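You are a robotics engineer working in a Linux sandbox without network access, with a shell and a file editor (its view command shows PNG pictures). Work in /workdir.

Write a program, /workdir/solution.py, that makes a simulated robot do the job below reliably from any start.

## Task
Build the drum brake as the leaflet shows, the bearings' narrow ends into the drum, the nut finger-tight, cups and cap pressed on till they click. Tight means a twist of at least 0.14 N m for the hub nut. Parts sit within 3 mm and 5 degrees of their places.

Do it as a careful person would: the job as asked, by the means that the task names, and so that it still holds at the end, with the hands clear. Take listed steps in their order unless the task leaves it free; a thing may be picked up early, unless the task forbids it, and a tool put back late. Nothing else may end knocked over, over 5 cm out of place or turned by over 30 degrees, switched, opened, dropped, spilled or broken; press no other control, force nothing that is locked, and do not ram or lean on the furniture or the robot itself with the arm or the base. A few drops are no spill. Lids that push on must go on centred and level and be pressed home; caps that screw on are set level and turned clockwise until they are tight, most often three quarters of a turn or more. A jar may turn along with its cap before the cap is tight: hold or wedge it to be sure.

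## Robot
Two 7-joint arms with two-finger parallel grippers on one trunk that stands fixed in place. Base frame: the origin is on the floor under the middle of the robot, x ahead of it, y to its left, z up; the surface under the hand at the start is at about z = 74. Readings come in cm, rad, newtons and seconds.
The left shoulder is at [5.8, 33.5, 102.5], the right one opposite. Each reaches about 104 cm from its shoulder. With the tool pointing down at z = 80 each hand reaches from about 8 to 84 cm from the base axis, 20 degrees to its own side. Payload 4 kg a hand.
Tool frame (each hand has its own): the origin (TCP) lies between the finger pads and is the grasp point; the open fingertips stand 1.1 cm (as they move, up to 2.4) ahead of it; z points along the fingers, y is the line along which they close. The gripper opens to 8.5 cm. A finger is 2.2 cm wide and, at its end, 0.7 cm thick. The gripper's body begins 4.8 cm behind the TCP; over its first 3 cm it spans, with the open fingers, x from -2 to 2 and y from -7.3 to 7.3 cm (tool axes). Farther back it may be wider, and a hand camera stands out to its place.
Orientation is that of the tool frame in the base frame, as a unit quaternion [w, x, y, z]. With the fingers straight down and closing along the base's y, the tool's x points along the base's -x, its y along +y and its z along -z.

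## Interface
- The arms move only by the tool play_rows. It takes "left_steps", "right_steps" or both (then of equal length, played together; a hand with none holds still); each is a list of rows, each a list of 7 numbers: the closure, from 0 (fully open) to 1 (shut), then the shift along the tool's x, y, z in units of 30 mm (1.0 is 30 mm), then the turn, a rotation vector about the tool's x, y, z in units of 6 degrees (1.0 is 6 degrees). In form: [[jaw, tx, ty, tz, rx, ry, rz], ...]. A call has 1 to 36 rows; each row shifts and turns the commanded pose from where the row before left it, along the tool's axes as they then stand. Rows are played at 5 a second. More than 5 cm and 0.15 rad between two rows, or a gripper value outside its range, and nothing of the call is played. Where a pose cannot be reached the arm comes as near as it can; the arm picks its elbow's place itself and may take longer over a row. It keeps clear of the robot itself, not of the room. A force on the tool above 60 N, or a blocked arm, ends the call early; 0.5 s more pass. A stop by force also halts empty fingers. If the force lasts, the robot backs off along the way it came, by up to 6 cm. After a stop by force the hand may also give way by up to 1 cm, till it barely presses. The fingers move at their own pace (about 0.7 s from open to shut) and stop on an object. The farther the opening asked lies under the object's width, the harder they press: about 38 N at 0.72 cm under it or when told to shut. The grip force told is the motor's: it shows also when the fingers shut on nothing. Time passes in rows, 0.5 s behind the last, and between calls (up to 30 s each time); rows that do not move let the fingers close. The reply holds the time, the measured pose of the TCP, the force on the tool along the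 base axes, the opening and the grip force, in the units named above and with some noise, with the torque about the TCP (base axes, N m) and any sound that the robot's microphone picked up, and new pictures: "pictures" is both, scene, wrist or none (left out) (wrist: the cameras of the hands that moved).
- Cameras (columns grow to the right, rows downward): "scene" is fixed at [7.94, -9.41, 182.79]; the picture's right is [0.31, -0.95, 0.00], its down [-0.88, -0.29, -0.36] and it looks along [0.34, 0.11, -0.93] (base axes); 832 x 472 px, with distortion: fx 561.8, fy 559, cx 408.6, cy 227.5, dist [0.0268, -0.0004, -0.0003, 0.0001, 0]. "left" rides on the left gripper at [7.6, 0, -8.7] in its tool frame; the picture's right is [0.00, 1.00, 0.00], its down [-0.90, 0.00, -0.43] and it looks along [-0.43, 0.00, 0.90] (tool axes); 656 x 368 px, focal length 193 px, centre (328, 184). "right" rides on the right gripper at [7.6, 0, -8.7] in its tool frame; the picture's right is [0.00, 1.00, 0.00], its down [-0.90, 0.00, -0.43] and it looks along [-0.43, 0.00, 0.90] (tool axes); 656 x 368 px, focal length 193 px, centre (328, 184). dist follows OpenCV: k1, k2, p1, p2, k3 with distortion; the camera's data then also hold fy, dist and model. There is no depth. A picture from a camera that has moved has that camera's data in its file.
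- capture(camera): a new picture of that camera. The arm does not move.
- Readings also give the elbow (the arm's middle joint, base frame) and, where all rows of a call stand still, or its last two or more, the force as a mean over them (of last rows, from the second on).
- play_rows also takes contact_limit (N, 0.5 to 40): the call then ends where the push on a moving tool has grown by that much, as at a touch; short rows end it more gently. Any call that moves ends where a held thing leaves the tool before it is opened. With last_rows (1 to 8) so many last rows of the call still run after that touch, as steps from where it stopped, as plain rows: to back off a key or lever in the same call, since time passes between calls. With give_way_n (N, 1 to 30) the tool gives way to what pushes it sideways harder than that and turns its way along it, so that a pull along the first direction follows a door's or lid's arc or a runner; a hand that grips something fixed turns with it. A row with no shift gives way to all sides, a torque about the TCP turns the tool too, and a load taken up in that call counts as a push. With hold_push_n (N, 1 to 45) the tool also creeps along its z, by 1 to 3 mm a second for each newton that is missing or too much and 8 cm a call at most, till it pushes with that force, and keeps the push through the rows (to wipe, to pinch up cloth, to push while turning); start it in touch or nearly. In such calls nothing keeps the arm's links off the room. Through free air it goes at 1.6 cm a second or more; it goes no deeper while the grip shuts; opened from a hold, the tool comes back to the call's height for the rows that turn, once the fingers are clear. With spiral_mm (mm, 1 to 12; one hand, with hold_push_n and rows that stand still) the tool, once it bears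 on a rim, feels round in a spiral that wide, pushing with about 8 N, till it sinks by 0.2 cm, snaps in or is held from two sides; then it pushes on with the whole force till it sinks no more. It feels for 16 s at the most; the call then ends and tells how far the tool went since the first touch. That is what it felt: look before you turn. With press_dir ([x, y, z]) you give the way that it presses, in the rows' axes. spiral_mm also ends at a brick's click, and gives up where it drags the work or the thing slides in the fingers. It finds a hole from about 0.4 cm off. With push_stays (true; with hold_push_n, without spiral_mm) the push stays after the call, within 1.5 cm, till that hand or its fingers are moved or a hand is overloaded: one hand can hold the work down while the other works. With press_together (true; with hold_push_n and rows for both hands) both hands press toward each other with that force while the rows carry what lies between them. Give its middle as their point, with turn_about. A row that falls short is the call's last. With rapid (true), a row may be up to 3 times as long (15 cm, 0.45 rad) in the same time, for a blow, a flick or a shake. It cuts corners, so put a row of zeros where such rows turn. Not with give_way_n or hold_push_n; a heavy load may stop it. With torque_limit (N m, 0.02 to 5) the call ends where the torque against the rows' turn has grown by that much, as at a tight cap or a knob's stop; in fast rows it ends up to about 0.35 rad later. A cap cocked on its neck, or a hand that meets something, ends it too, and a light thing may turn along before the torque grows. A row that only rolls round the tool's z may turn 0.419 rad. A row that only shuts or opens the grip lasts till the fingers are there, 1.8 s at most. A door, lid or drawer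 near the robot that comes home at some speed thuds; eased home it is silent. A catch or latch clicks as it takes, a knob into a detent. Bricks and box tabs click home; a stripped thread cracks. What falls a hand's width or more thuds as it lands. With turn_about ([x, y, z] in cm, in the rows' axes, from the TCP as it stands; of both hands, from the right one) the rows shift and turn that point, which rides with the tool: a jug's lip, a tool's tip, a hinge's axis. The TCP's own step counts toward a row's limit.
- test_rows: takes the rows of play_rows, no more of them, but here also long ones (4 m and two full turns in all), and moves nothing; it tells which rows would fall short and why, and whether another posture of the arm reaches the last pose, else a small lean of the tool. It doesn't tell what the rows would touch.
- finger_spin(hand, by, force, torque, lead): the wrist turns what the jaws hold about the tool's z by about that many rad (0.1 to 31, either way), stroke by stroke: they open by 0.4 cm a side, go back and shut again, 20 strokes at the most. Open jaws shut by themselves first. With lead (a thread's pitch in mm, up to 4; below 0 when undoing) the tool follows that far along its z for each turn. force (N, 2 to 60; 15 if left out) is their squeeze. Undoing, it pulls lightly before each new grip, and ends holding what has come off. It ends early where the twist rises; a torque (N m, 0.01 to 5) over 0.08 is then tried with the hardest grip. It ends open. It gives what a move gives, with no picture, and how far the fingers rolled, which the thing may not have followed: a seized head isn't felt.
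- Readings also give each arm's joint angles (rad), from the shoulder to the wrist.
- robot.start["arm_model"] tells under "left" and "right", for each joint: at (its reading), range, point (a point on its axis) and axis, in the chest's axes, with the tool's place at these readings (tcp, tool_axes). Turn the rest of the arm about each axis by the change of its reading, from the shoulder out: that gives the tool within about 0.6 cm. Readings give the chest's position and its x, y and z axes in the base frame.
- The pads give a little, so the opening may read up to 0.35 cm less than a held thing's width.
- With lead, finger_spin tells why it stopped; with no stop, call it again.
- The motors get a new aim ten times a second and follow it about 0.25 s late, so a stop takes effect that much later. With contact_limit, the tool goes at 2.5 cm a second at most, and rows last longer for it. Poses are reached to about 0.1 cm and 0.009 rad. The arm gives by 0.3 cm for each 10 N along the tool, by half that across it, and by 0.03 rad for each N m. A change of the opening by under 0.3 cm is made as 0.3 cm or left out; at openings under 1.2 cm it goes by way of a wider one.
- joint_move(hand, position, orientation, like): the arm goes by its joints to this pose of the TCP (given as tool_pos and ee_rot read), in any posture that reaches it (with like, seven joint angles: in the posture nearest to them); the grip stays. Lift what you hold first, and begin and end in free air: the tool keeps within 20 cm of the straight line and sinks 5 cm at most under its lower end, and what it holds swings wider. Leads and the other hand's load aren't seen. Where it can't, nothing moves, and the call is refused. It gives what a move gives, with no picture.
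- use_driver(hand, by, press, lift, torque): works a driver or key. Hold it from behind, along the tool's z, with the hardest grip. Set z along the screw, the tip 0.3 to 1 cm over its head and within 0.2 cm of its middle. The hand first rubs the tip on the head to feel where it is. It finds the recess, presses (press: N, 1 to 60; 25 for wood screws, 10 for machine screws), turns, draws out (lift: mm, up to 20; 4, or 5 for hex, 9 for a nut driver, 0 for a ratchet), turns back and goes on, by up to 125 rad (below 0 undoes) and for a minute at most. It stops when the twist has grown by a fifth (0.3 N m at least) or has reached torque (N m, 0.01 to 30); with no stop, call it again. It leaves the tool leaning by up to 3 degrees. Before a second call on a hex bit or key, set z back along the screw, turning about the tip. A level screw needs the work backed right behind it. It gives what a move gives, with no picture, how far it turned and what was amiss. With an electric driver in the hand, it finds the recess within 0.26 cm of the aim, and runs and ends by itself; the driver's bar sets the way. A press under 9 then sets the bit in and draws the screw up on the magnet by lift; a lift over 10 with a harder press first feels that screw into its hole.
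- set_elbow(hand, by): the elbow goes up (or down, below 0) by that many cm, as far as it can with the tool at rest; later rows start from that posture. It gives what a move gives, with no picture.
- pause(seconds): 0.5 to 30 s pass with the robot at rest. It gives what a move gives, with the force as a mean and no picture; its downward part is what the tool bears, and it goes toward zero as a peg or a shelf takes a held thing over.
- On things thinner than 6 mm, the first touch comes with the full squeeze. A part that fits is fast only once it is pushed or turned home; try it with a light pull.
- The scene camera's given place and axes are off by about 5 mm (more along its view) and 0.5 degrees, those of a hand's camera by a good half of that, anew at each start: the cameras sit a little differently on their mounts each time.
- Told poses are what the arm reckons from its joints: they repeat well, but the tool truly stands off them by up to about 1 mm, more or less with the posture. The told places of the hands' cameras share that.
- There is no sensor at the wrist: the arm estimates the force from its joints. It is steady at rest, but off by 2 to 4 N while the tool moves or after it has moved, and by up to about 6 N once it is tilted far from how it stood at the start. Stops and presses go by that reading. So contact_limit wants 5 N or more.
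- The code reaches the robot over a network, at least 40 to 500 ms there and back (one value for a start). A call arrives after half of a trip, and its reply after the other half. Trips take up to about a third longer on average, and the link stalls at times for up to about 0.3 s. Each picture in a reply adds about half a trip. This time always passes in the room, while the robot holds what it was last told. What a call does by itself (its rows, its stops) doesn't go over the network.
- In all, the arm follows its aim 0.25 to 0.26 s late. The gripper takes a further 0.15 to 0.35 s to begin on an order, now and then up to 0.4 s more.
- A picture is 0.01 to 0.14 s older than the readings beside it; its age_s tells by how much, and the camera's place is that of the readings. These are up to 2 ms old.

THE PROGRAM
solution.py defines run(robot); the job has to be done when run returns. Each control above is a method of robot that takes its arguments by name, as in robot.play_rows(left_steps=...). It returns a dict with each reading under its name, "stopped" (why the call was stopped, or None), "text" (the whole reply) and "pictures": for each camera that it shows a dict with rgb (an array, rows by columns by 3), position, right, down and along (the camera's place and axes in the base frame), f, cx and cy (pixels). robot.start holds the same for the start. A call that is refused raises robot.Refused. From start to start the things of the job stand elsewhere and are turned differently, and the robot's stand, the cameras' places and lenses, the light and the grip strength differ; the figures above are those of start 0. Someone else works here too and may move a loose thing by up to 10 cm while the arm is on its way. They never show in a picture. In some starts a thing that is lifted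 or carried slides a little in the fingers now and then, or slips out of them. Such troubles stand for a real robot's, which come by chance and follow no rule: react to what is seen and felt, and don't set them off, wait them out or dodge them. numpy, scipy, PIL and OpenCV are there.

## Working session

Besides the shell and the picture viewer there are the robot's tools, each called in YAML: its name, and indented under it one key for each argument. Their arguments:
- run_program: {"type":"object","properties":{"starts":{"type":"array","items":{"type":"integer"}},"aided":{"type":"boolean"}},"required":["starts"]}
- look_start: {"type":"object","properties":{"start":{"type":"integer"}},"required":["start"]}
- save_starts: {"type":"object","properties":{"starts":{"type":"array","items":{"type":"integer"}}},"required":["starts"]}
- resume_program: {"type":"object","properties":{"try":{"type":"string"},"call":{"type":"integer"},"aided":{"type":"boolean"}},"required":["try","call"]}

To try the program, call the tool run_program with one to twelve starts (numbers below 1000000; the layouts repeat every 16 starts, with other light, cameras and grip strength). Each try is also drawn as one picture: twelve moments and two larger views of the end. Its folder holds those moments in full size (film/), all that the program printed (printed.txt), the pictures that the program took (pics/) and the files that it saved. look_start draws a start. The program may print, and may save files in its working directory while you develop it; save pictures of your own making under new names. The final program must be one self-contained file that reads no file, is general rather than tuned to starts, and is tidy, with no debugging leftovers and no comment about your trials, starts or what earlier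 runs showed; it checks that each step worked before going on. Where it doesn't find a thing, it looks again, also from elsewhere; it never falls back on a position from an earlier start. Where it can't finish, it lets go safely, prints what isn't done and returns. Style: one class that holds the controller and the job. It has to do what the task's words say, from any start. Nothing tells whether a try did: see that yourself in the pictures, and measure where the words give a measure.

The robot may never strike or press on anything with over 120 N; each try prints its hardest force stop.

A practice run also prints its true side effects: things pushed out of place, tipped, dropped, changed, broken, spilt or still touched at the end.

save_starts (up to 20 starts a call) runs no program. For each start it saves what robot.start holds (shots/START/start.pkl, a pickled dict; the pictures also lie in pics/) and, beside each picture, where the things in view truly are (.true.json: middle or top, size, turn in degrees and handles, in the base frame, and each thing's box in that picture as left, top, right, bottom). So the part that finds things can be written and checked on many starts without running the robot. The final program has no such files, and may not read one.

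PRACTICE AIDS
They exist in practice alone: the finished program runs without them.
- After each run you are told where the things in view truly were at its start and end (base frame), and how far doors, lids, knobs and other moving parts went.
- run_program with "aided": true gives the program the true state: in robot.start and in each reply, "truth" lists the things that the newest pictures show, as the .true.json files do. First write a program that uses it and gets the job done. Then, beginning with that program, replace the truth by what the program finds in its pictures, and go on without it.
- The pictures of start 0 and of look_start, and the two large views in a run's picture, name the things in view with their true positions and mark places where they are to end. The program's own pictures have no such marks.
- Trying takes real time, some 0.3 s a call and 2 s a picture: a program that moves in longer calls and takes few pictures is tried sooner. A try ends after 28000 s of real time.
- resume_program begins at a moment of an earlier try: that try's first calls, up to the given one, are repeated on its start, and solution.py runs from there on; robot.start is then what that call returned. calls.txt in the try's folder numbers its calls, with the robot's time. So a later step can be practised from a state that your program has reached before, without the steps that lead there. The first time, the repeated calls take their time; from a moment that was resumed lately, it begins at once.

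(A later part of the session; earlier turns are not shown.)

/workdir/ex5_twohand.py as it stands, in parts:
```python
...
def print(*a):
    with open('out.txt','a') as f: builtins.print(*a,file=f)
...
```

```bash
cd /workdir && sed -n 1,380p src/c_robot.py
```

```text
# ---------------------------------------------------------------- the robot and its job

OPEN = 8.5
SLACK = 1.3  # how much wider than a part the fingers open for it
FAST, GENTLE = 4.5, 2.4  # the length of a row with empty and with full hands
TOUCH, FIRM = 7.0, 48.0
NUT_TORQUE, NUT_LEAD = 0.3, 1.5  # N m and mm
LOST = "the held thing left the tool"
ATTEMPTS, REPEATS = 8, 3  # for a whole step and for a single move in it
PARKING = {hand: upright(36, 38 * side, 102, 45 * side) for hand, side in SIDES.items()}

# The x, y and yaw from which the left hand searches the table, round by round. The right hand's are the mirror image.
SURVEYS = [
    [(58, 22, 0), (38, 14, 0), (38, 36, 12)],
    [(62, 30, 60), (40, 10, 30), (42, 38, 45)],
    [(58, 18, 120), (40, 18, 90), (46, 32, 12)]]

# tool: the hand's pose as it grips. width: what the fingers span. proper: whether it is more than a makeshift.
Grasp = namedtuple("Grasp", "hand part tool width proper")


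class BrakeBuilder:
    """Drives the robot through the leaflet's steps. A step that does not work raises RuntimeError."""

    def __init__(self, robot):
        self.robot = robot
        self.readings = dict(robot.start)
        self.hand = "left"
        self.aim = {hand: self.tool(hand) for hand in SIDES}
        self.gap = dict.fromkeys(SIDES, OPEN)
        self.mount = {}
        for hand in SIDES:
            picture = robot.start["pictures"][hand]
            axes = Rotation.from_matrix(np.transpose([picture[key] for key in ("right", "down", "along")]))
            self.mount[hand] = inverse(self.aim[hand]) @ nudge([*picture["position"], *axes.as_rotvec()])
        self.plates = {}
        self.loose = []
        self.built = []
        self.held = None
        self.taken = None
        self.balked = []
        self.dropped = set()
        self.clicked = False
        self.surveys = cycle(SURVEYS)

    # ------------------------------------------------------------ moving

    @property
    def plate(self):
        """The plate's pose as the working hand reckons it."""
        return self.plates[self.hand]

    @property
    def table(self):
        return self.plate[2, 3] - PLATE_HEIGHT

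    def tool(self, hand=None):
        hand = hand or self.hand
        w, x, y, z = self.readings[hand + "_ee_rot"]
        return nudge([*self.readings[hand + "_tool_pos"], *Rotation.from_quat([x, y, z, w]).as_rotvec()])

    def force(self):
        return np.array(self.readings[self.hand + "_wrist_force"])

    def opening(self):
        return self.readings[self.hand + "_finger_gap"]

    def note(self, reply, hands):
        """Takes in a reply and draws the hands' aims toward their readings: a little for noise, else all the way."""
        self.readings.update(reply)
        self.clicked |= "snap" in reply["text"] or "click" in reply["text"]
        for hand in hands:
            error = inverse(self.aim[hand]) @ self.tool(hand)
            error = np.array([*error[:3, 3], *rotvec(error)])
            noise = np.abs(error) < np.repeat([0.15, 0.015], 3)
            self.aim[hand] = self.aim[hand] @ nudge(np.where(noise, 0.3 * error, error))
        if self.held is not None and LOST in (reply["stopped"] or ""):
            self.held = None
            self.dropped.add(self.taken.name)
            raise RuntimeError("it slipped out of the fingers")
        return reply["stopped"]

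    def play(self, routes, **options):
        """Takes each hand along its route; gives the reason if the robot stopped on the way."""
        for first in range(0, max(map(len, routes.values())), 36):
            for hand, poses in routes.items():
                poses = [self.aim[hand]] + poses[first:first + 36]
                changes = [inverse(before) @ after for before, after in zip(poses, poses[1:])]
                options[hand + "_steps"] = np.array([
                    [1 - self.gap[hand] / OPEN, *change[:3, 3] / 3, *np.degrees(rotvec(change)) / 6]
                    for change in changes]).tolist()
            reply = self.robot.play_rows(**options)
            self.aim.update({hand: poses[first:first + 36][-1] for hand, poses in routes.items()})
            if self.note(reply, routes):
                return reply["stopped"]
        return None

    def stay(self, rows=1, **options):
        return self.play({self.hand: [self.aim[self.hand]] * rows}, **options)

    def go(self, *legs, **options):
        return self.play({self.hand: route(self.aim[self.hand], *legs)}, **options)

    def move(self, *legs):
        """Goes along the legs through free air. Coming off a part that the fingers only pressed on is no setback."""
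        goal = legs[-1][0]
        stopped = self.go(*legs)
        if stopped and LOST in stopped:
            stopped = self.go(*legs)
        if not stopped and 0.5 < distance(self.tool(), goal) < 2.5:
            stopped = self.go((goal, 0.5))
        if stopped or distance(self.tool(), goal) > 1 or angle_between(self.tool(), goal) > 8:
            raise RuntimeError(stopped or "the arm fell short")

    def lower(self, *legs):
        """Goes along the legs till something is touched; tells whether it was."""
        return bool(self.go(*legs, contact_limit=TOUCH))

    def raised(self, height):
        return shift(z=height) @ self.aim[self.hand]

    def grip(self, gap):
        self.gap[self.hand] = float(np.clip(gap, 0, OPEN))
        self.stay()
        self.stay()
        return self.opening()

    def travel(self, goal, height=None):
        """Goes up, across at the height (over the spindle, if none is given) and down to the goal."""
        start = self.aim[self.hand]
        height = max(height or self.plate[2, 3] + SPINDLE_TOP + 4.5, start[2, 3], goal[2, 3])
        ends = [(*pose[:2, 3], wrist_yaw(self.hand, pose)) for pose in (start, goal)]
        across = [upright(x, y, height, yaw - wrist_yaw(self.hand, upright(x, y, height, 0)))
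                  for x, y, yaw in np.linspace(*ends, 4)[1:3]]
        up, over = (shift(z=height - pose[2, 3]) @ pose for pose in (start, goal))
        self.move(*((pose, FAST if self.held is None else GENTLE) for pose in (up, *across, over, goal)))

    def park(self):
        self.travel(PARKING[self.hand], PARKING[self.hand][2, 3])

    def swing(self, goal):
        """Goes to the goal by the joints, in the posture nearest to the arm's first one; failing that, by rows."""
        x, y, z, w = Rotation.from_matrix(goal[:3, :3]).as_quat().tolist()
        try:
            reply = self.robot.joint_move(hand=self.hand, position=goal[:3, 3].tolist(), orientation=[w, x, y, z],
                                          like=list(self.robot.start[self.hand + "_joint angles"]))
        except self.robot.Refused:
            #D log("NOTE no swing", self.hand)
            self.travel(goal)
        else:
            if self.note(reply, [self.hand]):
                raise RuntimeError(reply["stopped"])

    def unwind(self):
        """Where a joint has come to its end or the hand lies on its side, swings the arm back to its parking place."""
        low, high = np.transpose(self.robot.start["arm_model"][self.hand]["range"])
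        joints = np.array(self.readings[self.hand + "_joint angles"])
        if np.minimum(joints - low, high - joints)[4:].min() < 0.04 or tilt_of(self.tool()) < 120:
            #D log("NOTE unwind", joints)
            self.go((self.raised(12) @ turn("z", wrist_yaw(self.hand, self.tool()) / 3), 1.5))
            self.swing(PARKING[self.hand])

    def use(self, hand):
        if hand != self.hand:
            self.park()
            self.hand = hand

    # ------------------------------------------------------------ seeing

    def view_of(self, hand):
        picture, tool = self.readings["pictures"][hand], self.tool(hand)
        image = cv2.GaussianBlur(np.asarray(picture["rgb"], np.float32), (0, 0), 0.5)
        fingers = placed(tool, gripper_solids(self.readings[hand + "_finger_gap"], 0.08))
        centre = np.array([picture["cx"], picture["cy"]]) - 0.5
        return View(image, grain_of(image), tool, tool @ self.mount[hand], picture["f"], centre, fingers)

    def look(self):
        self.stay(pictures="wrist")
        return self.view_of(self.hand)

    def fitted(self):
        """The models of the parts that are in their places."""
        return [solid for step in self.built for solid in placed(self.plate @ step.seat, KINDS[step.name].solids)]

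    def brake(self):
        return placed(self.plate, PLATE + STAND) + self.fitted()

    def find_plate(self):
        """Finds the plate from high up, over other parts of the table if need be."""
        for x, y in ((45, 10), (55, 25), (55, -10), (35, 0)):
            self.travel(upright(x, y, 102, 0), 102)
            view = self.look()
            plate = sweep(view, PLATE[:2], [shift(x, y, TABLE + PLATE_HEIGHT)], 22, 0.25)[1]
            score, plate = sweep(view, PLATE, [plate @ turn("z", yaw) for yaw in range(0, 360, 3)], 0.8, 0.16)
            #D log("plate", score, six(plate))
            if score > SEEN:
                return plate
        raise RuntimeError("the backing plate is not to be seen")

    def calibrate(self, plate):
        """Finds how the camera sits on the working hand, and the plate's pose, from views all round the spindle."""
        views = []
        for yaw, height in ((60, 18), (180, 13), (120, 13), (90, 13), (0, 13)):
            self.travel(upright(*plate[:2, 3], plate[2, 3] + height, yaw * SIDES[self.hand]), plate[2, 3] + 13)
            views.append(self.look())
        pads, last = pad_solids(self.opening()), views[-1]
        trials = [shift(z=z) @ last.tool for z in np.arange(-0.9, 1, 0.15)]
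        mount = inverse(sweep(last._replace(screens=[]), pads, trials, 1.0, 0.06)[1]) @ last.camera
        views = [view._replace(camera=view.tool @ mount) for view in views]
        plate = sweep(views[-1], PLATE, [plate @ turn("z", yaw) for yaw in range(-6, 7)], 1.5, 0.08)[1]

        def sights(view, index):
            def shown(v, pose):
                return view.camera @ inverse(view.camera @ nudge(v[:6])) @ pose
            return [(view._replace(screens=[]), pads, lambda v: shown(v, view.tool)),
                    (view, PLATE, lambda v: shown(v, shift(*v[index:index + 3]) @ plate @ nudge(v[6:12])))]

        spread = [0.3] * 3 + [0.01] * 3 + [0.5] * 3 + [1e-5, 1e-5, 0.05] + [0.03] * 3 * len(views)
        values = fit([sight for k, view in enumerate(views) for sight in sights(view, 12 + 3 * k)],
                     spread, (4, 3, 2, 1.5, 1.5))
        mount, plate = mount @ nudge(values[:6]), plate @ nudge(values[6:12])
        score = support([view._replace(camera=view.tool @ mount) for view in views], PLATE, plate)
        #D log("calibrated", self.hand, score, six(mount), six(plate))
        if score < SEEN:
            raise RuntimeError("the views of the plate do not agree")
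        self.mount[self.hand], self.plates[self.hand] = mount, plate

    def set_up(self):
        self.hand = "right"
        self.use("left")
        self.calibrate(self.find_plate())
        self.use("right")
        self.calibrate(self.plates["left"])

    def survey(self):
        """Finds the loose parts from both sides of the plate, from other places each time."""
        views, stations = [], next(self.surveys)
        for hand in sorted(SIDES, key=lambda hand: hand != self.hand):
            self.use(hand)
            self.gap[hand] = OPEN
            for x, y, yaw in stations:
                self.travel(upright(x, y * SIDES[hand], 95, yaw * SIDES[hand]))
                views.append(screened(self.look(), self.brake()))
        names = [step.name for step in STEPS[len(self.built):]]
        self.loose = find_parts(views, names, self.table, [grasp.part.pose for grasp in self.balked], self.dropped)
        #D dev_survey(self, names)

    # ------------------------------------------------------------ picking up

    def is_missing(self, name):
        """Whether the table holds fewer parts of this name than are still to be fitted. Searches it if it seems so."""
        needed = sum(step.name == name for step in STEPS[len(self.built):])
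        if sum(part.name == name for part in self.loose) < needed:
            self.survey()
        return sum(part.name == name for part in self.loose) < needed

    def claim(self, name):
        """Takes a part off the list of loose ones."""
        for index, part in enumerate(self.loose):
            if part.name == name:
                return self.loose.pop(index)
        raise RuntimeError("it is not to be seen")

    def obstacles(self):
        parts = [placed(part.pose, part.kind.solids + part.rest) for part in self.loose]
        return sum(parts, self.brake())

    def choose_grasp(self, step, part, hands):
        """The grasp that leaves the hand the most room and its camera a sight of the part."""
        kind, obstacles = part.kind, self.obstacles()
        points = surface_points(obstacles)

        def cost(grasp):
            hand, tool = grasp.hand, grasp.tool
            across, yaw = -SIDES[hand] * (tool[1, 3] + 4), wrist_yaw(hand, tool)
            if across > 24 or abs(yaw) > WRIST_RANGE or tool[0, 2] < -0.2:
                return np.inf
            strain = max(across, 0) / 8 + max(abs(yaw) - 110, 0) / 10 + 8 * (1 + tool[2, 2])
            swing = abs(yaw - wrist_yaw(hand, self.aim[hand])) / 100
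            blind = hidden(apply(part.pose, [(0, 0, 0.5)]), (tool @ self.mount[hand])[:3, 3], obstacles)[0]
            shallow = bool(part.rest) and tool[2, 3] - tip_reach(grasp.width) > part.pose[2, 3] + 2 * GRAZE
            balks = sum(other.hand == hand and distance(other.tool, tool) < 1 and angle_between(other.tool, tool) < 18
                        for other in self.balked)
            return (crowding(tool, grasp.width + SLACK, points) + strain + swing
                    + 6 * blind + 6 * shallow + 8 * balks + 11 * (not grasp.proper))

        proper, makeshift = [], []
        for hand, yaw in product(hands, range(0, 360, kind.period or 10)):
            alike = turned(part, yaw)
            if kind.fall:
                holds = [hold_at(*kind.fall.first) @ turn("z", flip) for flip in (0, 180)]
            else:
                lowest = -REST_HEIGHT if part.rest and yaw % 180 == 90 else GRAZE
                holds = fitting_holds(step, hand, self.plate @ step.seat, lowest)
                makeshift += [Grasp(hand, alike, alike.pose @ hold, width, False)
                              for hold, width in makeshift_holds(step)]
            proper += [Grasp(hand, alike, alike.pose @ hold, kind.width, True) for hold in holds]
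        grasp = min(proper, key=cost)
        if cost(grasp) > 11:
            grasp = min([grasp] + makeshift, key=cost)
        #D log("  grasp" if grasp.proper else "NOTE makeshift", grasp.hand, cost(grasp), "yaw", yaw_of(grasp.tool), "lean", 180 - tilt_of(grasp.tool))
        if cost(grasp) > 100:
            raise RuntimeError("no hand can get at it")
        return grasp

    def inspect(self, part, radius):
        """The part as a look at its place shows it. Where little of that is in sight, it is taken to be there."""
        view = screened(self.look(), self.obstacles())
        dropped = radius and part.name in self.dropped
        found = settle_dropped(view, part, radius) if dropped else settle([view], part, radius)
        score = support([view], found.kind.solids, found.pose)
        #D log("  inspect", radius, score, len(visible_edges(view, part.kind.solids, part.pose)), "moved", six(inverse(part.pose) @ found.pose)[[0, 1, 5]], tru(part.name, found.pose), six(found.pose)[[0, 1, 5]])
        if score > SEEN + 0.1 * radius:
            return found
        if len(visible_edges(view, part.kind.solids, part.pose)) < 30:
            return part
        raise RuntimeError("it is no longer where it was")

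    def pick(self, step, part):
        """Goes to the part, looks at it again on the way down, grips it and lifts it."""
        grasp = self.choose_grasp(step, part, SIDES)
        try:
            self.use(grasp.hand)
            for _ in range(REPEATS):
                self.gap[self.hand] = grasp.width + SLACK
                self.travel(grasp.tool @ shift(z=-4))
                part = self.inspect(part, 1.0)
                grasp = self.choose_grasp(step, part, [self.hand])
                if angle_between(grasp.tool, self.tool()) < 15 and self.gap[self.hand] == grasp.width + SLACK:
                    break
            self.move((grasp.tool @ shift(z=-3.5), 2))
            touched = self.lower((grasp.tool @ shift(z=-0.6), 0.5), (grasp.tool, 0.3))
            if touched and distance(self.tool(), grasp.tool) > 0.15:
                raise RuntimeError("the fingers met something on their way down")
            part = self.inspect(grasp.part, 0.0)
            if abs(self.grip(grasp.width - 1) - grasp.width) > 0.3:
                #D log("  missed", feel(self))
                self.grip(grasp.width + SLACK)
                raise RuntimeError("the grip missed it")
        except RuntimeError:
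            self.balked.append(grasp)
            raise
        #D log("  gripped", feel(self))
        self.held, self.taken = inverse(self.tool()) @ part.pose, part
        self.lift()
        if part.kind.fall:
            self.turn_over()
        if part.kind.fall or not grasp.proper:
            self.taken = self.taken._replace(rest=[])
            raise RuntimeError("it has to be laid down in the open for a proper hold")

    def lift(self):
        """Raises the held part a little, clear of the plate's rim, and makes sure that it has come along."""
        opening = self.opening()
        points = apply(self.taken.pose, surface_points(self.taken.kind.solids)) - self.plate[:3, 3]
        nearest = min(points[:, :2], key=np.linalg.norm)
        radius = np.linalg.norm(nearest)
        away = nearest / radius * max(0, PLATE_RADIUS + 0.8 - radius) * (points[:, 2].max() < 0)
        self.move((self.raised(0.6), 0.3), (shift(*away) @ self.raised(1.0), 0.5))
        if self.opening() < opening - 0.3:
            raise RuntimeError("it slid to the fingertips")
        self.check_hold()

    def check_hold(self, slide=0.19):
        """Measures how the part sits in the fingers and makes sure that it has not slid too far; gives the view."""
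        kind, view = self.taken.kind, self.look()
        views, expected = [screened(view, self.brake())], view.tool @ self.held
        score, pose = locate(views, kind, expected, (0.1, 0.1, 0.04, 1, 1, 1))
        other = sweep(views[0], kind.solids, [expected], 1.3, 0.05, view.tool[:3, [0, 2]].T)[1]
        other_score, other = locate(views, kind, other, (0.2, 0.2, 0.2, 1, 2, 2))
        #D log("  hold", score, other_score - score, six(inverse(expected) @ pose), tru(self.taken.name, pose), six(inverse(expected) @ other), "at", pose[:3, 3], feel(self))
        if other_score > max(score, SEEN) + 0.1:
            score, pose = other_score, other
        if score > FAINT:
            self.held = inverse(view.tool) @ pose
        if score <= FAINT or distance(pose, expected) > slide or angle_between(pose, expected) > 6:
            raise RuntimeError("it has slid in the fingers")
        return screened(view, placed(pose, kind.solids))
```

```bash
cd /workdir && sed -n 380,735p src/c_robot.py; cat src/z_dev.py
```

```text
        return screened(view, placed(pose, kind.solids))

    def turn_over(self):
        """Passes a part that had fallen over to the other hand, which takes it the right way up."""
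        part, fall = self.taken, self.taken.kind.fall
        keeper, other = sorted(SIDES, key=lambda hand: hand != self.hand)
        hold, width = hold_at(*fall.second), fall.second[1]
        offer = offering(keeper, self.held @ fall.lie @ hold)
        self.park()
        try:
            self.swing(offer)
            self.check_hold(slide=1)
            pose = self.plates[other] @ inverse(self.plate) @ self.tool() @ self.held @ fall.lie
            goal = max(pose @ hold, pose @ hold @ turn("z", 180), key=lambda tool: tool[0, 0] + tool[2, 0])
            self.hand = other
            self.grip(width + SLACK)
            self.swing(goal @ shift(z=-14))
            self.move((goal @ shift(z=-4), 2))
            self.lower((goal, 0.4))
            #D log("NOTE met", six(inverse(goal) @ self.tool())[:3], feel(self))
            if distance(self.tool(), goal) > 0.4 or abs(self.grip(width - 1) - width) > 0.3:
                raise RuntimeError("the other hand missed it")
            self.held, self.taken = inverse(self.tool()) @ pose, part._replace(kind=KINDS[part.name])
            keeper, other = other, keeper
        finally:
            self.hand = other
            self.grip(self.opening() + SLACK)
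            self.go((self.aim[other] @ shift(z=-4), 1), (self.aim[other] @ shift(z=-14), 3))
            self.swing(PARKING[other])
            self.hand = keeper
            self.swing(PARKING[keeper])

    def free_spot(self, part):
        """The pose on the table, near the part's, at which it has room for a hand all round it."""
        obstacles = self.obstacles()
        tree = cKDTree(surface_points(obstacles)[:, :2])
        level = shift(z=self.table) @ turn("z", yaw_of(part.pose))
        outline = apply(level, surface_points(part.kind.solids))[::5, :2]
        spots = np.array([(x, y * SIDES[self.hand], 0) for x in range(34, 66) for y in range(-6, 42)], float)
        spots = spots[~hidden(apply(shift(z=self.table + 0.1), spots), self.plate[:3, 3] + (0, 0, 500), obstacles)]
        room = tree.query(spots[:, None, :2] + outline)[0].min(1)
        merit = np.minimum(room, 4) - 0.05 * np.linalg.norm(spots[:, :2] - part.pose[:2, 3], axis=1)
        return shift(*spots[merit.argmax()]) @ level

    def put_down(self):
        """Lays the held part back on its rest, or else on a free spot of the table."""
        part = self.taken if self.taken.rest else self.taken._replace(pose=self.free_spot(self.taken))
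        self.travel(self.holding(part.pose, 2.5), self.plate[2, 3] + SPINDLE_TOP + 6)
        self.lower((self.holding(part.pose, -0.3), 0.2))
        #D log("  put down", six(part.pose)[:3], self.height_over(part.pose), feel(self))
        self.release()
        self.loose.insert(0, part)

    # ------------------------------------------------------------ putting in place

    def holding(self, pose, height=0.0):
        """The tool's pose that has the held part at this height over the pose."""
        return shift(z=height) @ pose @ inverse(self.held)

    def height_over(self, seat):
        return (inverse(seat) @ self.tool() @ self.held)[2, 3]

    def release(self):
        self.held = None
        self.grip(self.opening() + 0.75)
        self.move((self.raised(1), 0.5), (self.raised(3.5), 1.5))

    def insert(self, step):
        """Brings the held part over its seat, lines it up by sight, lowers it by feel and lets go; gives its pose."""
        seat = self.plate @ step.seat
        over_spindle = self.holding(seat, SPINDLE_TOP + 1.2 - step.seat[2, 3])[2, 3]
        self.move((self.raised(over_spindle - self.tool()[2, 3]), GENTLE))
        self.check_hold()
        self.travel(self.holding(seat, step.entry + 1.2), over_spindle)
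        view = screened(self.check_hold(), self.fitted())
        seat = refine([view], PLATE, self.plate, (0.06, 0.06, 0.04, 0, 0, 0.1)) @ step.seat
        self.move((self.holding(seat, step.entry + 0.4), 1))
        lowest, highest = step.drop
        self.clicked = False
        self.lower((self.holding(seat, step.entry - 0.4), 0.1),
                   (self.holding(seat, min(step.entry - 0.45, lowest + 0.5)), 0.3), (self.holding(seat, lowest), 0.1))
        #D log("  lowered", six(inverse(seat) @ self.tool() @ self.held), feel(self))
        if self.height_over(seat) > highest:
            self.stay(5, hold_push_n=8, spiral_mm=3)
            #D log("  spiral", six(inverse(seat) @ self.tool() @ self.held), feel(self))
            if self.height_over(seat) > highest:
                raise RuntimeError("it does not go onto its seat")
        pose = self.tool() @ self.held
        self.release()
        return pose

    def press(self, step, yaw):
        """Presses the part from above with the fingertips; tells whether it went home."""
        gap, top = PRESSES[step.name]
        home = shift(z=top + tip_reach(gap)) @ upright(*(self.plate @ step.seat)[:3, 3], yaw)
        clear = shift(z=min(step.entry, 3.6) + 0.8) @ home
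        self.move((clear, 1.5))
        self.grip(gap)
        rest = self.force()
        self.lower((shift(z=-0.2) @ home, 0.2))
        heights = [np.inf, np.inf]
        for _ in range(25):
            force, height = self.force() - rest, self.tool()[2, 3] - home[2, 3]
            #D log("  press", six(inverse(self.plate @ step.seat) @ self.tool())[:2], height, force, self.opening())
            solid = -0.2 < height < 0.25 and heights[-2] - height < 0.1
            done = self.clicked or solid and force[2] > FIRM if step.name in CLICKING else solid
            heights.append(height)
            if done or force[2] > FIRM or height < -0.4 or self.go((shift(*0.03 * force[:2]) @ self.raised(-0.4), 0.3)):
                break
        #D log("  pressed" if done else "NOTE unpressed", height, force[2], self.clicked)
        self.go((clear, 0.5))
        self.move((shift(z=3) @ clear, 1))
        return done

    def tighten(self, step, nut):
        """Runs the nut down its thread till the twist rises; backs it off a little if that is short of its seat."""
        width = KINDS["nut"].width
        height = nut[2, 3] + step.tips[2] + tip_reach(width)
        goal = upright(*self.plate[:2, 3], height, wrap(yaw_of(nut), 60))
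        self.gap[self.hand] = width + SLACK
        self.move((shift(z=2.5) @ goal, 1.5))
        self.lower((goal, 0.4))
        for _ in range(ATTEMPTS):
            reply = self.robot.finger_spin(hand=self.hand, by=31, force=15, torque=NUT_TORQUE, lead=NUT_LEAD)
            self.note(reply, [self.hand])
            self.gap[self.hand] = self.opening()
            #D log("  spun", six(inverse(self.plate @ step.seat) @ self.tool())[:3], feel(self))
            if "torque asked for" in reply["text"]:
                if self.is_seated(step, [self.look()]):
                    self.release()
                    return
                self.note(self.robot.finger_spin(hand=self.hand, by=-3, force=30, lead=-NUT_LEAD), [self.hand])
        raise RuntimeError("it does not come tight")

    def look_at_seat(self, step, yaw):
        self.gap[self.hand] = OPEN
        self.travel(upright(*apply(self.plate, (*step.seat[:2, 3], SPINDLE_TOP + 4.5)), yaw * SIDES[self.hand]))
        return self.look()

    def find_over_seat(self, step, views, heights):
        """The part's pose if the views show it near one of these heights over its seat. The nut may be turned."""
        views = [screened(view, self.brake()) for view in views]
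        yaws = range(0, 60, 4) if step.name == "nut" else [0]
        trials = [self.plate @ step.seat @ shift(z=height) @ turn("z", yaw) for height in heights for yaw in yaws]
        trial = max(trials, key=lambda pose: support(views, KINDS[step.name].solids, pose))
        score, pose = locate(views, KINDS[step.name], trial, (0.1, 0.1, 0.3, 2, 2, 3))
        #D log("  RESULT", score, six(inverse(self.plate @ step.seat) @ pose), tru(step.name, pose))
        seen = score > SEEN + 0.1 and distance(pose, trial) < 0.3 and angle_between(pose, trial) < 5
        return pose if seen else None

    def is_seated(self, step, views):
        return self.find_over_seat(step, views, [0]) is not None

    def verify(self, step):
        """Makes sure by sight that the part is in its seat, from more sides if the first look leaves a doubt."""
        views, yaws = [self.look()], [135, 45]
        while not self.is_seated(step, views[-2:]):
            if not yaws:
                raise RuntimeError("it is not in its seat")
            #D log("NOTE again")
            views.append(self.look_at_seat(step, yaws.pop()))

    def bring(self, step):
        """Gets the part onto what guides it, unless an earlier attempt has left it there; gives its pose."""
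        if self.is_missing(step.name) and self.taken:
            views = [self.look_at_seat(step, yaw) for yaw in (45, 135)]
            pose = self.find_over_seat(step, views, np.arange(0, step.entry, 0.15))
            #D log("NOTE guide", pose is not None)
            if pose is not None:
                return pose
        self.pick(step, self.claim(step.name))
        return self.insert(step)

    def fit_part(self, step):
        pose = self.bring(step)
        if step.name == "nut":
            self.tighten(step, pose)
        yaws = SIDES[self.hand] * (step.yaw + np.array([0, 90, 45, 135]))
        if step.name in PRESSES and not any(self.press(step, yaw) for yaw in yaws):
            raise RuntimeError("it does not go home")
        self.verify(step)

    # ------------------------------------------------------------ the drum

    def grip_drum(self, part):
        """Brings both hands down on the drum's studs and shuts them."""
        grasps = {}
        self.use("right")
        for hand in ("right", "left"):
            self.hand, self.gap[hand] = hand, KINDS["drum"].width + SLACK
            goal = shift(z=3) @ part.pose @ DRUM_GRASPS[hand]
            if hand == "left":
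                self.travel(BESIDE_DRUM)
                self.move((shift(-4, 6, 12) @ goal, FAST), (shift(z=9) @ goal, FAST), (goal, FAST))
            else:
                self.travel(goal)
            part = self.inspect(part, 1.0)
            grasps[hand] = part.pose @ DRUM_GRASPS[hand]
        for hand in SIDES:
            self.hand = hand
            self.move((shift(z=2.5) @ grasps[hand], 1))
            if self.lower((grasps[hand], 0.4)) and distance(self.tool(), grasps[hand]) > 0.15:
                raise RuntimeError("the fingers met something on their way down")
        for hand in SIDES:
            self.hand = hand
            if abs(self.grip(0) - KINDS["drum"].width) > 0.3:
                raise RuntimeError("the grip missed it")
            #D log("  gripped", feel(self))
        self.taken = part._replace(pose=grasps["right"] @ inverse(DRUM_GRASPS["right"]))
        self.held = inverse(self.tool()) @ self.taken.pose

    def carry(self, *legs, **options):
        """Takes the drum along the legs with both hands; tells whether it was stopped."""
        start = self.tool("right") @ self.held
        poses = [pose @ inverse(start) for pose in route(start, *legs)]
        return bool(self.play({hand: [pose @ self.aim[hand] for pose in poses] for hand in SIDES}, **options))

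    def check_drum(self):
        """Measures with both cameras how the drum hangs in the hands; gives its pose."""
        self.play({hand: [self.aim[hand]] for hand in SIDES}, pictures="wrist")
        across = self.plates["right"] @ inverse(self.plates["left"])
        left, right = (self.view_of(hand) for hand in SIDES)
        left = left._replace(camera=across @ left.camera)
        views = [screened(left, right.screens), screened(right, left.screens)]
        expected = right.tool @ self.held
        trials = [expected @ slid_drum(*slides) for slides in product((0, 0.35, 0.7, 1.05, 1.4), repeat=2)]
        trials = sorted(trials, key=lambda pose: -support(views, DRUM, pose))[:3] + [expected]
        pose = max((refine(views, DRUM, pose, (0.2, 0.2, 0.4, 3, 3, 1), (8, 5, 3, 2, 1.5, 1.5)) for pose in trials),
                   key=lambda pose: support(views, DRUM, pose))
        #D log("  drum", [support([v], DRUM, pose) for v in views], six(inverse(expected) @ pose), tru("drum", pose), "at", six(inverse(self.plate) @ pose), [self.readings[h + "_wrist_force"] for h in SIDES])
        if support(views, DRUM, pose) < SEEN:
            raise RuntimeError("it has slid in the fingers")
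        self.held = inverse(right.tool) @ pose
        return pose

    def mount_drum(self, step):
        """Carries the drum over the spindle and lowers it there, lining it up by sight at each stage."""
        seat = self.plate @ step.seat
        away = shift(*0.04 * (self.taken.pose - seat)[:2, 3]) @ self.taken.pose
        over_seat = shift(z=step.entry + 1.8) @ seat
        over_table = shift(z=over_seat[2, 3] - away[2, 3]) @ away
        self.carry((shift(z=1.5) @ away, 0.3), (shift(z=3) @ away, 0.5))
        self.check_drum()
        self.carry((over_table, 0.8))
        self.check_drum()
        self.carry((over_table, 0.8), (over_seat, 0.8))
        self.check_drum()
        for height in (step.entry + 0.6, 3.6, 3.3):
            self.carry((shift(z=self.height_over(seat)) @ seat, 0.2), (shift(z=height) @ seat, 0.4))
            self.check_drum()
        lowest, highest = step.drop
        for repeat in range(REPEATS):
            if repeat:
                self.carry((shift(z=self.height_over(seat) + 0.5) @ seat, 0.15))
                self.check_drum()
            self.carry((shift(z=self.height_over(seat)) @ seat, 0.2), (shift(z=lowest) @ seat, 0.15),
                       contact_limit=TOUCH)
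            x, y, z = (inverse(seat) @ self.check_drum())[:3, 3]
            if z < highest and np.hypot(x, y) < 0.1 + 0.07 * repeat:
                return
            #D log("NOTE drum again", x, y, z)
        raise RuntimeError("it does not go onto its seat")

    def return_drum(self):
        """Sets the drum down where it was taken from."""
        here, there = self.tool("right") @ self.held, self.taken.pose
        there = shift(*0.04 * (there - self.plate)[:2, 3]) @ there
        far = np.linalg.norm((here - there)[:2, 3]) > 2
        height = self.plate[2, 3] + SPINDLE_TOP + 2 if far else here[2, 3]
        self.carry(*((shift(z=height - pose[2, 3]) @ pose, 0.6) for pose in (here, there)))
        self.carry((shift(z=-0.5) @ there, 0.3), contact_limit=TOUCH)

    def leave_drum(self):
        """Opens both hands and takes the left one away."""
        self.held = None
        self.gap = dict.fromkeys(SIDES, KINDS["drum"].width + SLACK)
        self.play({hand: [self.aim[hand]] * 5 for hand in SIDES})
        for hand in ("right", "left"):
            self.hand = hand
            self.move((self.raised(3), 1))
        self.move((shift(-4, 6, 4) @ self.aim["left"], FAST), (BESIDE_DRUM, FAST))
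        self.use("right")

    def bring_drum(self, step):
        part = self.claim("drum")
        yaw = yaw_of(part.pose)
        try:
            self.grip_drum(part._replace(pose=part.pose @ turn("z", wrap(yaw + 20, 90) - 20 - yaw)))
            self.mount_drum(step)
        except RuntimeError:
            if self.held is not None:
                self.return_drum()
            raise
        finally:
            self.leave_drum()

    def fit_drum(self, step):
        if not (self.is_missing("drum") and self.taken):
            self.bring_drum(step)
        self.verify(step)

    # ------------------------------------------------------------ the job

    def recover(self):
        """Draws the hand back and lays down what it holds; if it is empty, forgets where the loose parts lay."""
        self.stay()
        self.go((self.aim[self.hand] @ shift(z=-4), 1.5))
        self.unwind()
        if self.held is None:
            self.loose = []
        else:
            self.put_down()

    def attempt(self, action, *arguments):
        """Does the action, and after a setback begins it anew. Gives the last setback, or None once it has worked."""
        setback = None
        for _ in range(ATTEMPTS):
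            #D log("STEP", arguments[0].name, _) if arguments else 0
            try:
                if setback:
                    self.recover()
                action(*arguments)
                return None
            except (RuntimeError, self.robot.Refused) as error:
                #D log("SETBACK", error)
                setback = str(error)
        return setback

    def withdraw(self):
        """Leaves the working hand empty and clear of the brake, as the other one is."""
        if self.held is not None:
            self.put_down()
        self.park()

    def build(self):
        setback = self.attempt(self.set_up)
        for step in STEPS:
            self.balked, self.taken = [], None
            setback = setback or self.attempt(self.fit_drum if step.name == "drum" else self.fit_part, step)
            if not setback:
                self.built.append(step)
        self.attempt(self.withdraw)
        if setback:
            missing = [step.name for step in STEPS[len(self.built):]]
            print(f"Stopped at the {missing[0]}: {setback}. Not fitted: {', '.join(missing)}.")
        else:
            print("The brake is built.")


def run(robot):
    BrakeBuilder(robot).build()

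import pickle, sys, time, traceback
np.set_printoptions(precision=2, suppress=True, linewidth=250)
TN={'wheel cylinder':'wheel cylinder','shoe':'lined shoe','hold-down spring':'hold-down spring','spring cup':'spring cup','strut':'adjuster strut','return spring':'return spring','large bearing':'large bearing','drum':'hub drum','small bearing':'small bearing','washer':'thrust washer','nut':'hub nut','cap':'grease cap'}
DEV=dict(calls=0,pics=0,t=0,views=[],truth=None)
def six(T): return np.r_[T[:3,3],np.degrees(rotvec(T))]
def tpose(t):
    sh=t['name']=='lined shoe'
    return shift(*t['centre'][:2],t['foot_top_z'][0])@turn('z',t['yaw']+(-90 if sh else 90))@shift(0,1.21*sh)
def fmt(a):
    if isinstance(a,(float,np.floating)): return f'{a:.2f}'
    if isinstance(a,(np.ndarray,list,tuple)): return '['+' '.join(fmt(x) for x in a)+']'
    return str(a)
def log(*a):
    with open('out.txt','a') as f: f.write(f"c{DEV['calls']} p{DEV['pics']} t{DEV['t']:.0f} "+' '.join(fmt(x) for x in a).replace('0.','.').replace('-.00','0').replace(' .00',' 0').replace('[.00','[0')+'\n') if False else f.write(f"c{DEV['calls']} p{DEV['pics']} t{DEV['t']:.0f} "+' '.join(fmt(x) for x in a)+'\n')
def tru(name,pose):
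    L=[t for t in DEV['truth'] or [] if t['name']==TN[name]]
    if not L: return ''
    t=min(L,key=lambda t:np.linalg.norm(np.array(t['centre'])-pose[:3,3]))
    return f"TRUE {t['centre'][:2]} foot {t['foot_top_z'][0]} yaw {t['yaw']} tilt {t['tilt']}"
def feel(s): return f"F{fmt(s.readings[s.hand+'_wrist_force'])} gap {s.readings[s.hand+'_finger_gap']}"
STD=('time_s','left_','right_','chest','left joints','right joints','stops so far')
_note=BrakeBuilder.note
def note(s,r,hands):
    DEV['calls']+=1;DEV['t']=r['time_s']
    if r.get('pictures'): DEV['pics']+=1;DEV['truth']=r.get('truth')
    ex=[l for l in r['text'].split('\n') if not l.startswith(STD) and 'as much as was asked' not in l and not l.startswith(('picture','truth'))]
    if ex: log('  >>',ex)
    DEV.setdefault('J',[]).extend((h,len(s.built),r[h+'_tool_pos'],r[h+'_ee_rot'],r[h+'_joint angles']) for h in hands)
    return _note(s,r,hands)
BrakeBuilder.note=note
_view=BrakeBuilder.view_of
def view_of(s,h):
    v=_view(s,h)
    if traceback.extract_stack()[-3].name!='survey': DEV['all']={}
    else: DEV.setdefault('all',{}).update({(t['name'],round(t['centre'][0]),round(t['centre'][1])):t for t in DEV['truth'] or []})
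    DEV['views'].append(dict(pic=DEV['pics'],call=DEV['calls'],hand=h,tool=v.tool,camera=v.camera,focal=v.focal,centre=v.centre,gap=s.readings[h+'_finger_gap'],truth=DEV['truth'],by=[f.name for f in traceback.extract_stack()[-5:-2]],
        plates=dict(s.plates),mount=dict(s.mount),built=len(s.built),held=s.held,loose=[(p.name,p.pose,bool(p.rest)) for p in s.loose]))
    pickle.dump(DEV['views'],open('views.pkl','wb'));return v
BrakeBuilder.view_of=view_of
def dev_survey(s,names):
    log('SURVEY missing',[n for n in dict.fromkeys(names) if names.count(n)>sum(p.name==n for p in s.loose)])
    for t in DEV.get('all',{}).values():
        if t['tilt']>8 or (t['foot_top_z'][0]>74.3 and t['name']==TN[names[0]] and not(t['name']=='thrust washer' and t['foot_top_z'][0]==75.2) and names[0] not in [b.name for b in s.built]): log('NOTE odd',t['name'],t['centre'],t['tilt'])
def run(robot):
    t0=time.process_time()
    try: BrakeBuilder(robot).build()
    except Exception: log(traceback.format_exc());print(traceback.format_exc()[-400:])
    pickle.dump(DEV.get('J'),open('joints.pkl','wb'))
    log('END cpu',time.process_time()-t0)
```

```bash
cd /workdir; cat arm.py; cat jt.py; cat sm.py; cat o.sh; cat rs.py; cat v/turn.txt; cat v/go.txt
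```

```text
import numpy as np
S=np.array([5.8,-33.5,102.5])
def tau(tip,lean,sw,az=None,m=2.5):
    tip=np.array(tip,float);d=tip-S;a=np.arctan2(d[1],d[0]) if az is None else np.radians(az)
    z=np.array([np.cos(a)*np.sin(lean),np.sin(a)*np.sin(lean),-np.cos(lean)]);W=tip-33*z
    l=W-S;D=np.linalg.norm(l);l/=D;cb=(42.08**2+D*D-31.43**2)/(2*42.08*D)
    if cb>1: return np.nan,np.nan,np.nan
    up=np.array([0,0,1])-l[2]*l;up/=np.linalg.norm(up);side=np.cross(l,up)
    u=cb*l+np.sqrt(1-cb*cb)*(np.cos(sw)*up+np.sin(sw)*side);f=(W-S-42.08*u)/31.43
    M=(2.09+.4208*m)*u+(.94+.3143*m)*f+(.32+.33*m)*z
    return 9.81*M[:2]@u[:2]/np.linalg.norm(u[:2]),np.arccos(f@z),S[2]+42.08*u[2]
if __name__=='__main__':
    np.set_printoptions(precision=1,suppress=True,linewidth=170)
    for tip in((50,-17,79),(62.2,-20.5,79),(72,-20,79),(54,-2,98.4),(54,1,98.4),(54,3,94),(54,3,84.5),(60,6,94),(60,6,84.5)):
        print(tip,*[np.array([tau(tip,np.radians(l),np.radians(s))[0] for s in(0,25,50)]+[np.degrees(tau(tip,np.radians(l),.44)[1])]) for l in(0,20,35,45)])
import sys,glob,pickle,numpy as np
np.set_printoptions(precision=2,suppress=True,linewidth=200)
st=pickle.load(open('shots/0/start.pkl','rb'))
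for h in ('left','right'):
    R=np.array(st['arm_model'][h]['range']);J=[]
    for run in sys.argv[1:]:
        for d in glob.glob(f'runs/{int(run):03d}_*/joints.pkl'):
            J+=[(j[4],d[5:-11],j[1],j[2]) for j in pickle.load(open(d,'rb')) if j[0]==h]
    A=np.array([j[0] for j in J]);M=np.minimum(A-R[:,0],R[:,1]-A)
    print(h,'range',R[:,1],'margin',M.min(0))
    for k in np.flatnonzero(M.min(0)<0.2):
        i=M[:,k].argmin();print('  j',k+1,J[i][1:],A[i],(M[:,k]<.2).sum())
import sys,re,glob
# one line a start: steps with their setbacks
for d in sorted(glob.glob(f'runs/{int(sys.argv[1]):03d}_*'),key=lambda d:int(d.split('start')[1])):
    o=[];step='';last=None
    for l in open(d+'/out.txt'):
        m=re.match(r'c(\d+) p(\d+) t(\d+) +(.*)',l)
        if not m: o.append(l.strip()[-70:]);continue
        t=m[4]
        if t.startswith('STEP'): step=t[5:-2];continue
        e=t[8:36] if t.startswith('SETBACK') else 'thud' if 'thud' in t else 'spiral' if t.startswith('spiral') else t[7:] if t.startswith('SURVEY') and '[]' not in t else t if t.startswith('NOTE') else None
        if e and e.startswith('NOTE odd') and any(e[:22] in x for x in o[-6:]): e=None
        if e: o.append((f'\n   {step}: ' if step!=last else '')+f'{m[1]} {e};');last=step
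    print(d,'last:',step,*o)
#!/bin/bash
# o.sh RUN START FROM TO [width]
awk -v a=$3 -v b=$4 '{c=substr($1,2)+0; if(c>=a&&c<=b){$2="";print}}' runs/$(printf %03d $1)_start$2/out.txt | sed 's/\b0\.\([0-9]\)/.\1/g; s/; the commanded pose is now the measured one//' | cut -c1-${5:-150}
from lib import *
# rs.py RUN START CALL HAND < body : builds a dev solution that resumes with the recorded state and runs body(s)
run,n,call=map(int,sys.argv[1:4]);r=[q for q in recs(run,n) if q['call']<=call][-1]
st={k:r[k] for k in('plates','mount','built','held','loose')}
open('v/resume.py','w').write(f'''
ST=pickle.loads({pickle.dumps(st)!r})
_init=BrakeBuilder.__init__
def init(s,robot):
    class R: start=dict(robot.start,pictures={{h:dict(right=[1,0,0],down=[0,1,0],along=[0,0,1],position=[0,0,0]) for h in SIDES}})
    _init(s,R);s.robot=robot;s.plates=ST['plates'];s.mount=ST['mount'];s.built=STEPS[:ST['built']];s.hand={sys.argv[4]!r}
    s.loose=[Part(a,KINDS[a],b,WASHER_REST if c else []) for a,b,c in [q for q in ST['loose'] if len(q)==3]];s.gap={{h:min(8.5,s.readings[h+'_finger_gap']) for h in SIDES}}
BrakeBuilder.__init__=init
def build(s):
    step=STEPS[len(s.built)]
'''+''.join('    '+l for l in sys.stdin)+'BrakeBuilder.build=build\n')
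import os;os.system('./mk.sh dev v/resume.py')
s.dropped={f.name for f in FALLS};s.hand='left';s.park();s.hand='right';s.park();s.survey()
log('NOTE found',[(p.name[:9],FALLS.index(p.kind.fall) if False else [f is p.kind.fall for f in FALLS].index(True) if p.kind.fall else '-',p.pose[:2,3].round()) for p in s.loose if p.name in s.dropped])
for p in [p for p in s.loose if p.kind.fall]:
    s.loose=[q for q in s.loose if q is not p];log('STEP',p.name,0);keep=s.loose
    try: s.pick([x for x in STEPS if x.name==p.name][0],p)
    except (RuntimeError,s.robot.Refused) as e: log('SETBACK',e)
    s.recover()
    if s.loose: s.look();log('NOTE now',tru(p.name,s.loose[0].pose))
    else: s.loose=keep+[p]
s.dropped={step.name};s.taken=Part(step.name,KINDS[step.name],np.eye(4),[]);s.loose=[]
for step in STEPS[len(s.built):][:N]:
    e=s.attempt(s.fit_drum if step.name=='drum' else s.fit_part,step);print(step.name,e)
    if e: break
    s.built.append(step);s.balked,s.taken=[],None
```

```bash
cd /workdir && python3 jt.py 28 31 32; ls runs | tail -20; python3 - <<'E'
import pickle,glob,json,numpy as np
xs=[]
for n in range(16):
    T={}
    for f in glob.glob(f'shots/{n}/pics/*.true.json'):
        d=json.load(open(f))
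        L=d if isinstance(d,list) else d.get('things',d)
        for t in L: T[(t['name'],tuple(t['centre']))]=t
    for (nm,c),t in T.items(): xs.append((nm,*c))
import collections
D=collections.defaultdict(list)
for nm,*c in xs: D[nm].append(c)
for k,v in D.items():
    v=np.array(v);print(k,len(v),v.min(0),v.max(0))
E
```

```text
left range [3.05 2.2  3.05 2.53 3.05 2.04 3.05] margin [ 1.56  1.07  1.1  -0.    0.65  0.42  0.08]
  j 4 ('028_start27', 6, [39.18, 7.35, 80.01]) [ 1.1   0.65  0.48  2.53  0.24 -0.6  -0.51] 66
  j 7 ('028_start25', 0, [37.96, 36.02, 94.97]) [-0.31  0.16 -0.24  2.03  0.05  0.96  2.97] 12
right range [3.05 2.2  3.05 2.53 3.05 2.04 3.05] margin [-0.01  0.47  0.79  0.1   1.72  0.31  0.01]
  j 1 ('031_start29', 11, [37.91, -5.88, 76.43]) [ 3.06 -1.23  1.79  1.98  1.34  1.24  0.97] 56
  j 4 ('028_start28', 11, [32.71, -29.04, 76.34]) [ 0.16  0.55  0.03  2.44 -0.08  0.16 -1.47] 61
  j 7 ('028_start29', 0, [38.03, -36.03, 95.02]) [-0.03  0.15  0.07  2.03 -0.01  0.96  3.05] 21
025_start26
025_start28
025_start29
025_start30
025_start31
025_start33
026_start33
027_start33
028_start16
028_start20
028_start23
028_start25
028_start26
028_start27
028_start28
028_start29
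029_start3
030_start8
031_start29
032_start4
wheel cylinder 16 [ 30.6 -19.8  75.8] [42.4 -6.1 75.8]
lined shoe 32 [50.7 15.6 75.5] [68.4 35.  75.5]
hold-down spring 32 [29.9 -5.6 74.5] [46.5 19.  74.5]
adjuster strut 16 [31.3 18.6 74.8] [45.4 36.7 74.8]
return spring 16 [33.1 16.  74.6] [52.  35.6 74.6]
large bearing 16 [ 31.8 -29.8  74.7] [ 44.4 -11.9  74.7]
hub drum 16 [ 49.9 -23.2  77.3] [ 62.2 -16.7  77.3]
small bearing 16 [ 31.3 -30.   74.6] [ 40.8 -19.2  74.6]
thrust washer 16 [ 39.9 -44.   75.3] [ 56.2 -32.9  75.3]
spring cup 32 [ 29.8 -15.6  74.4] [47.8 10.1 74.4]
hub nut 16 [ 31.5 -41.   74.6] [ 45.7 -31.6  74.6]
grease cap 16 [ 51.  -42.5  75.9] [ 67.8 -36.4  75.9]
washer rest 9 [ 40.1 -39.3  74.6] [ 50.7 -32.9  74.6]
```

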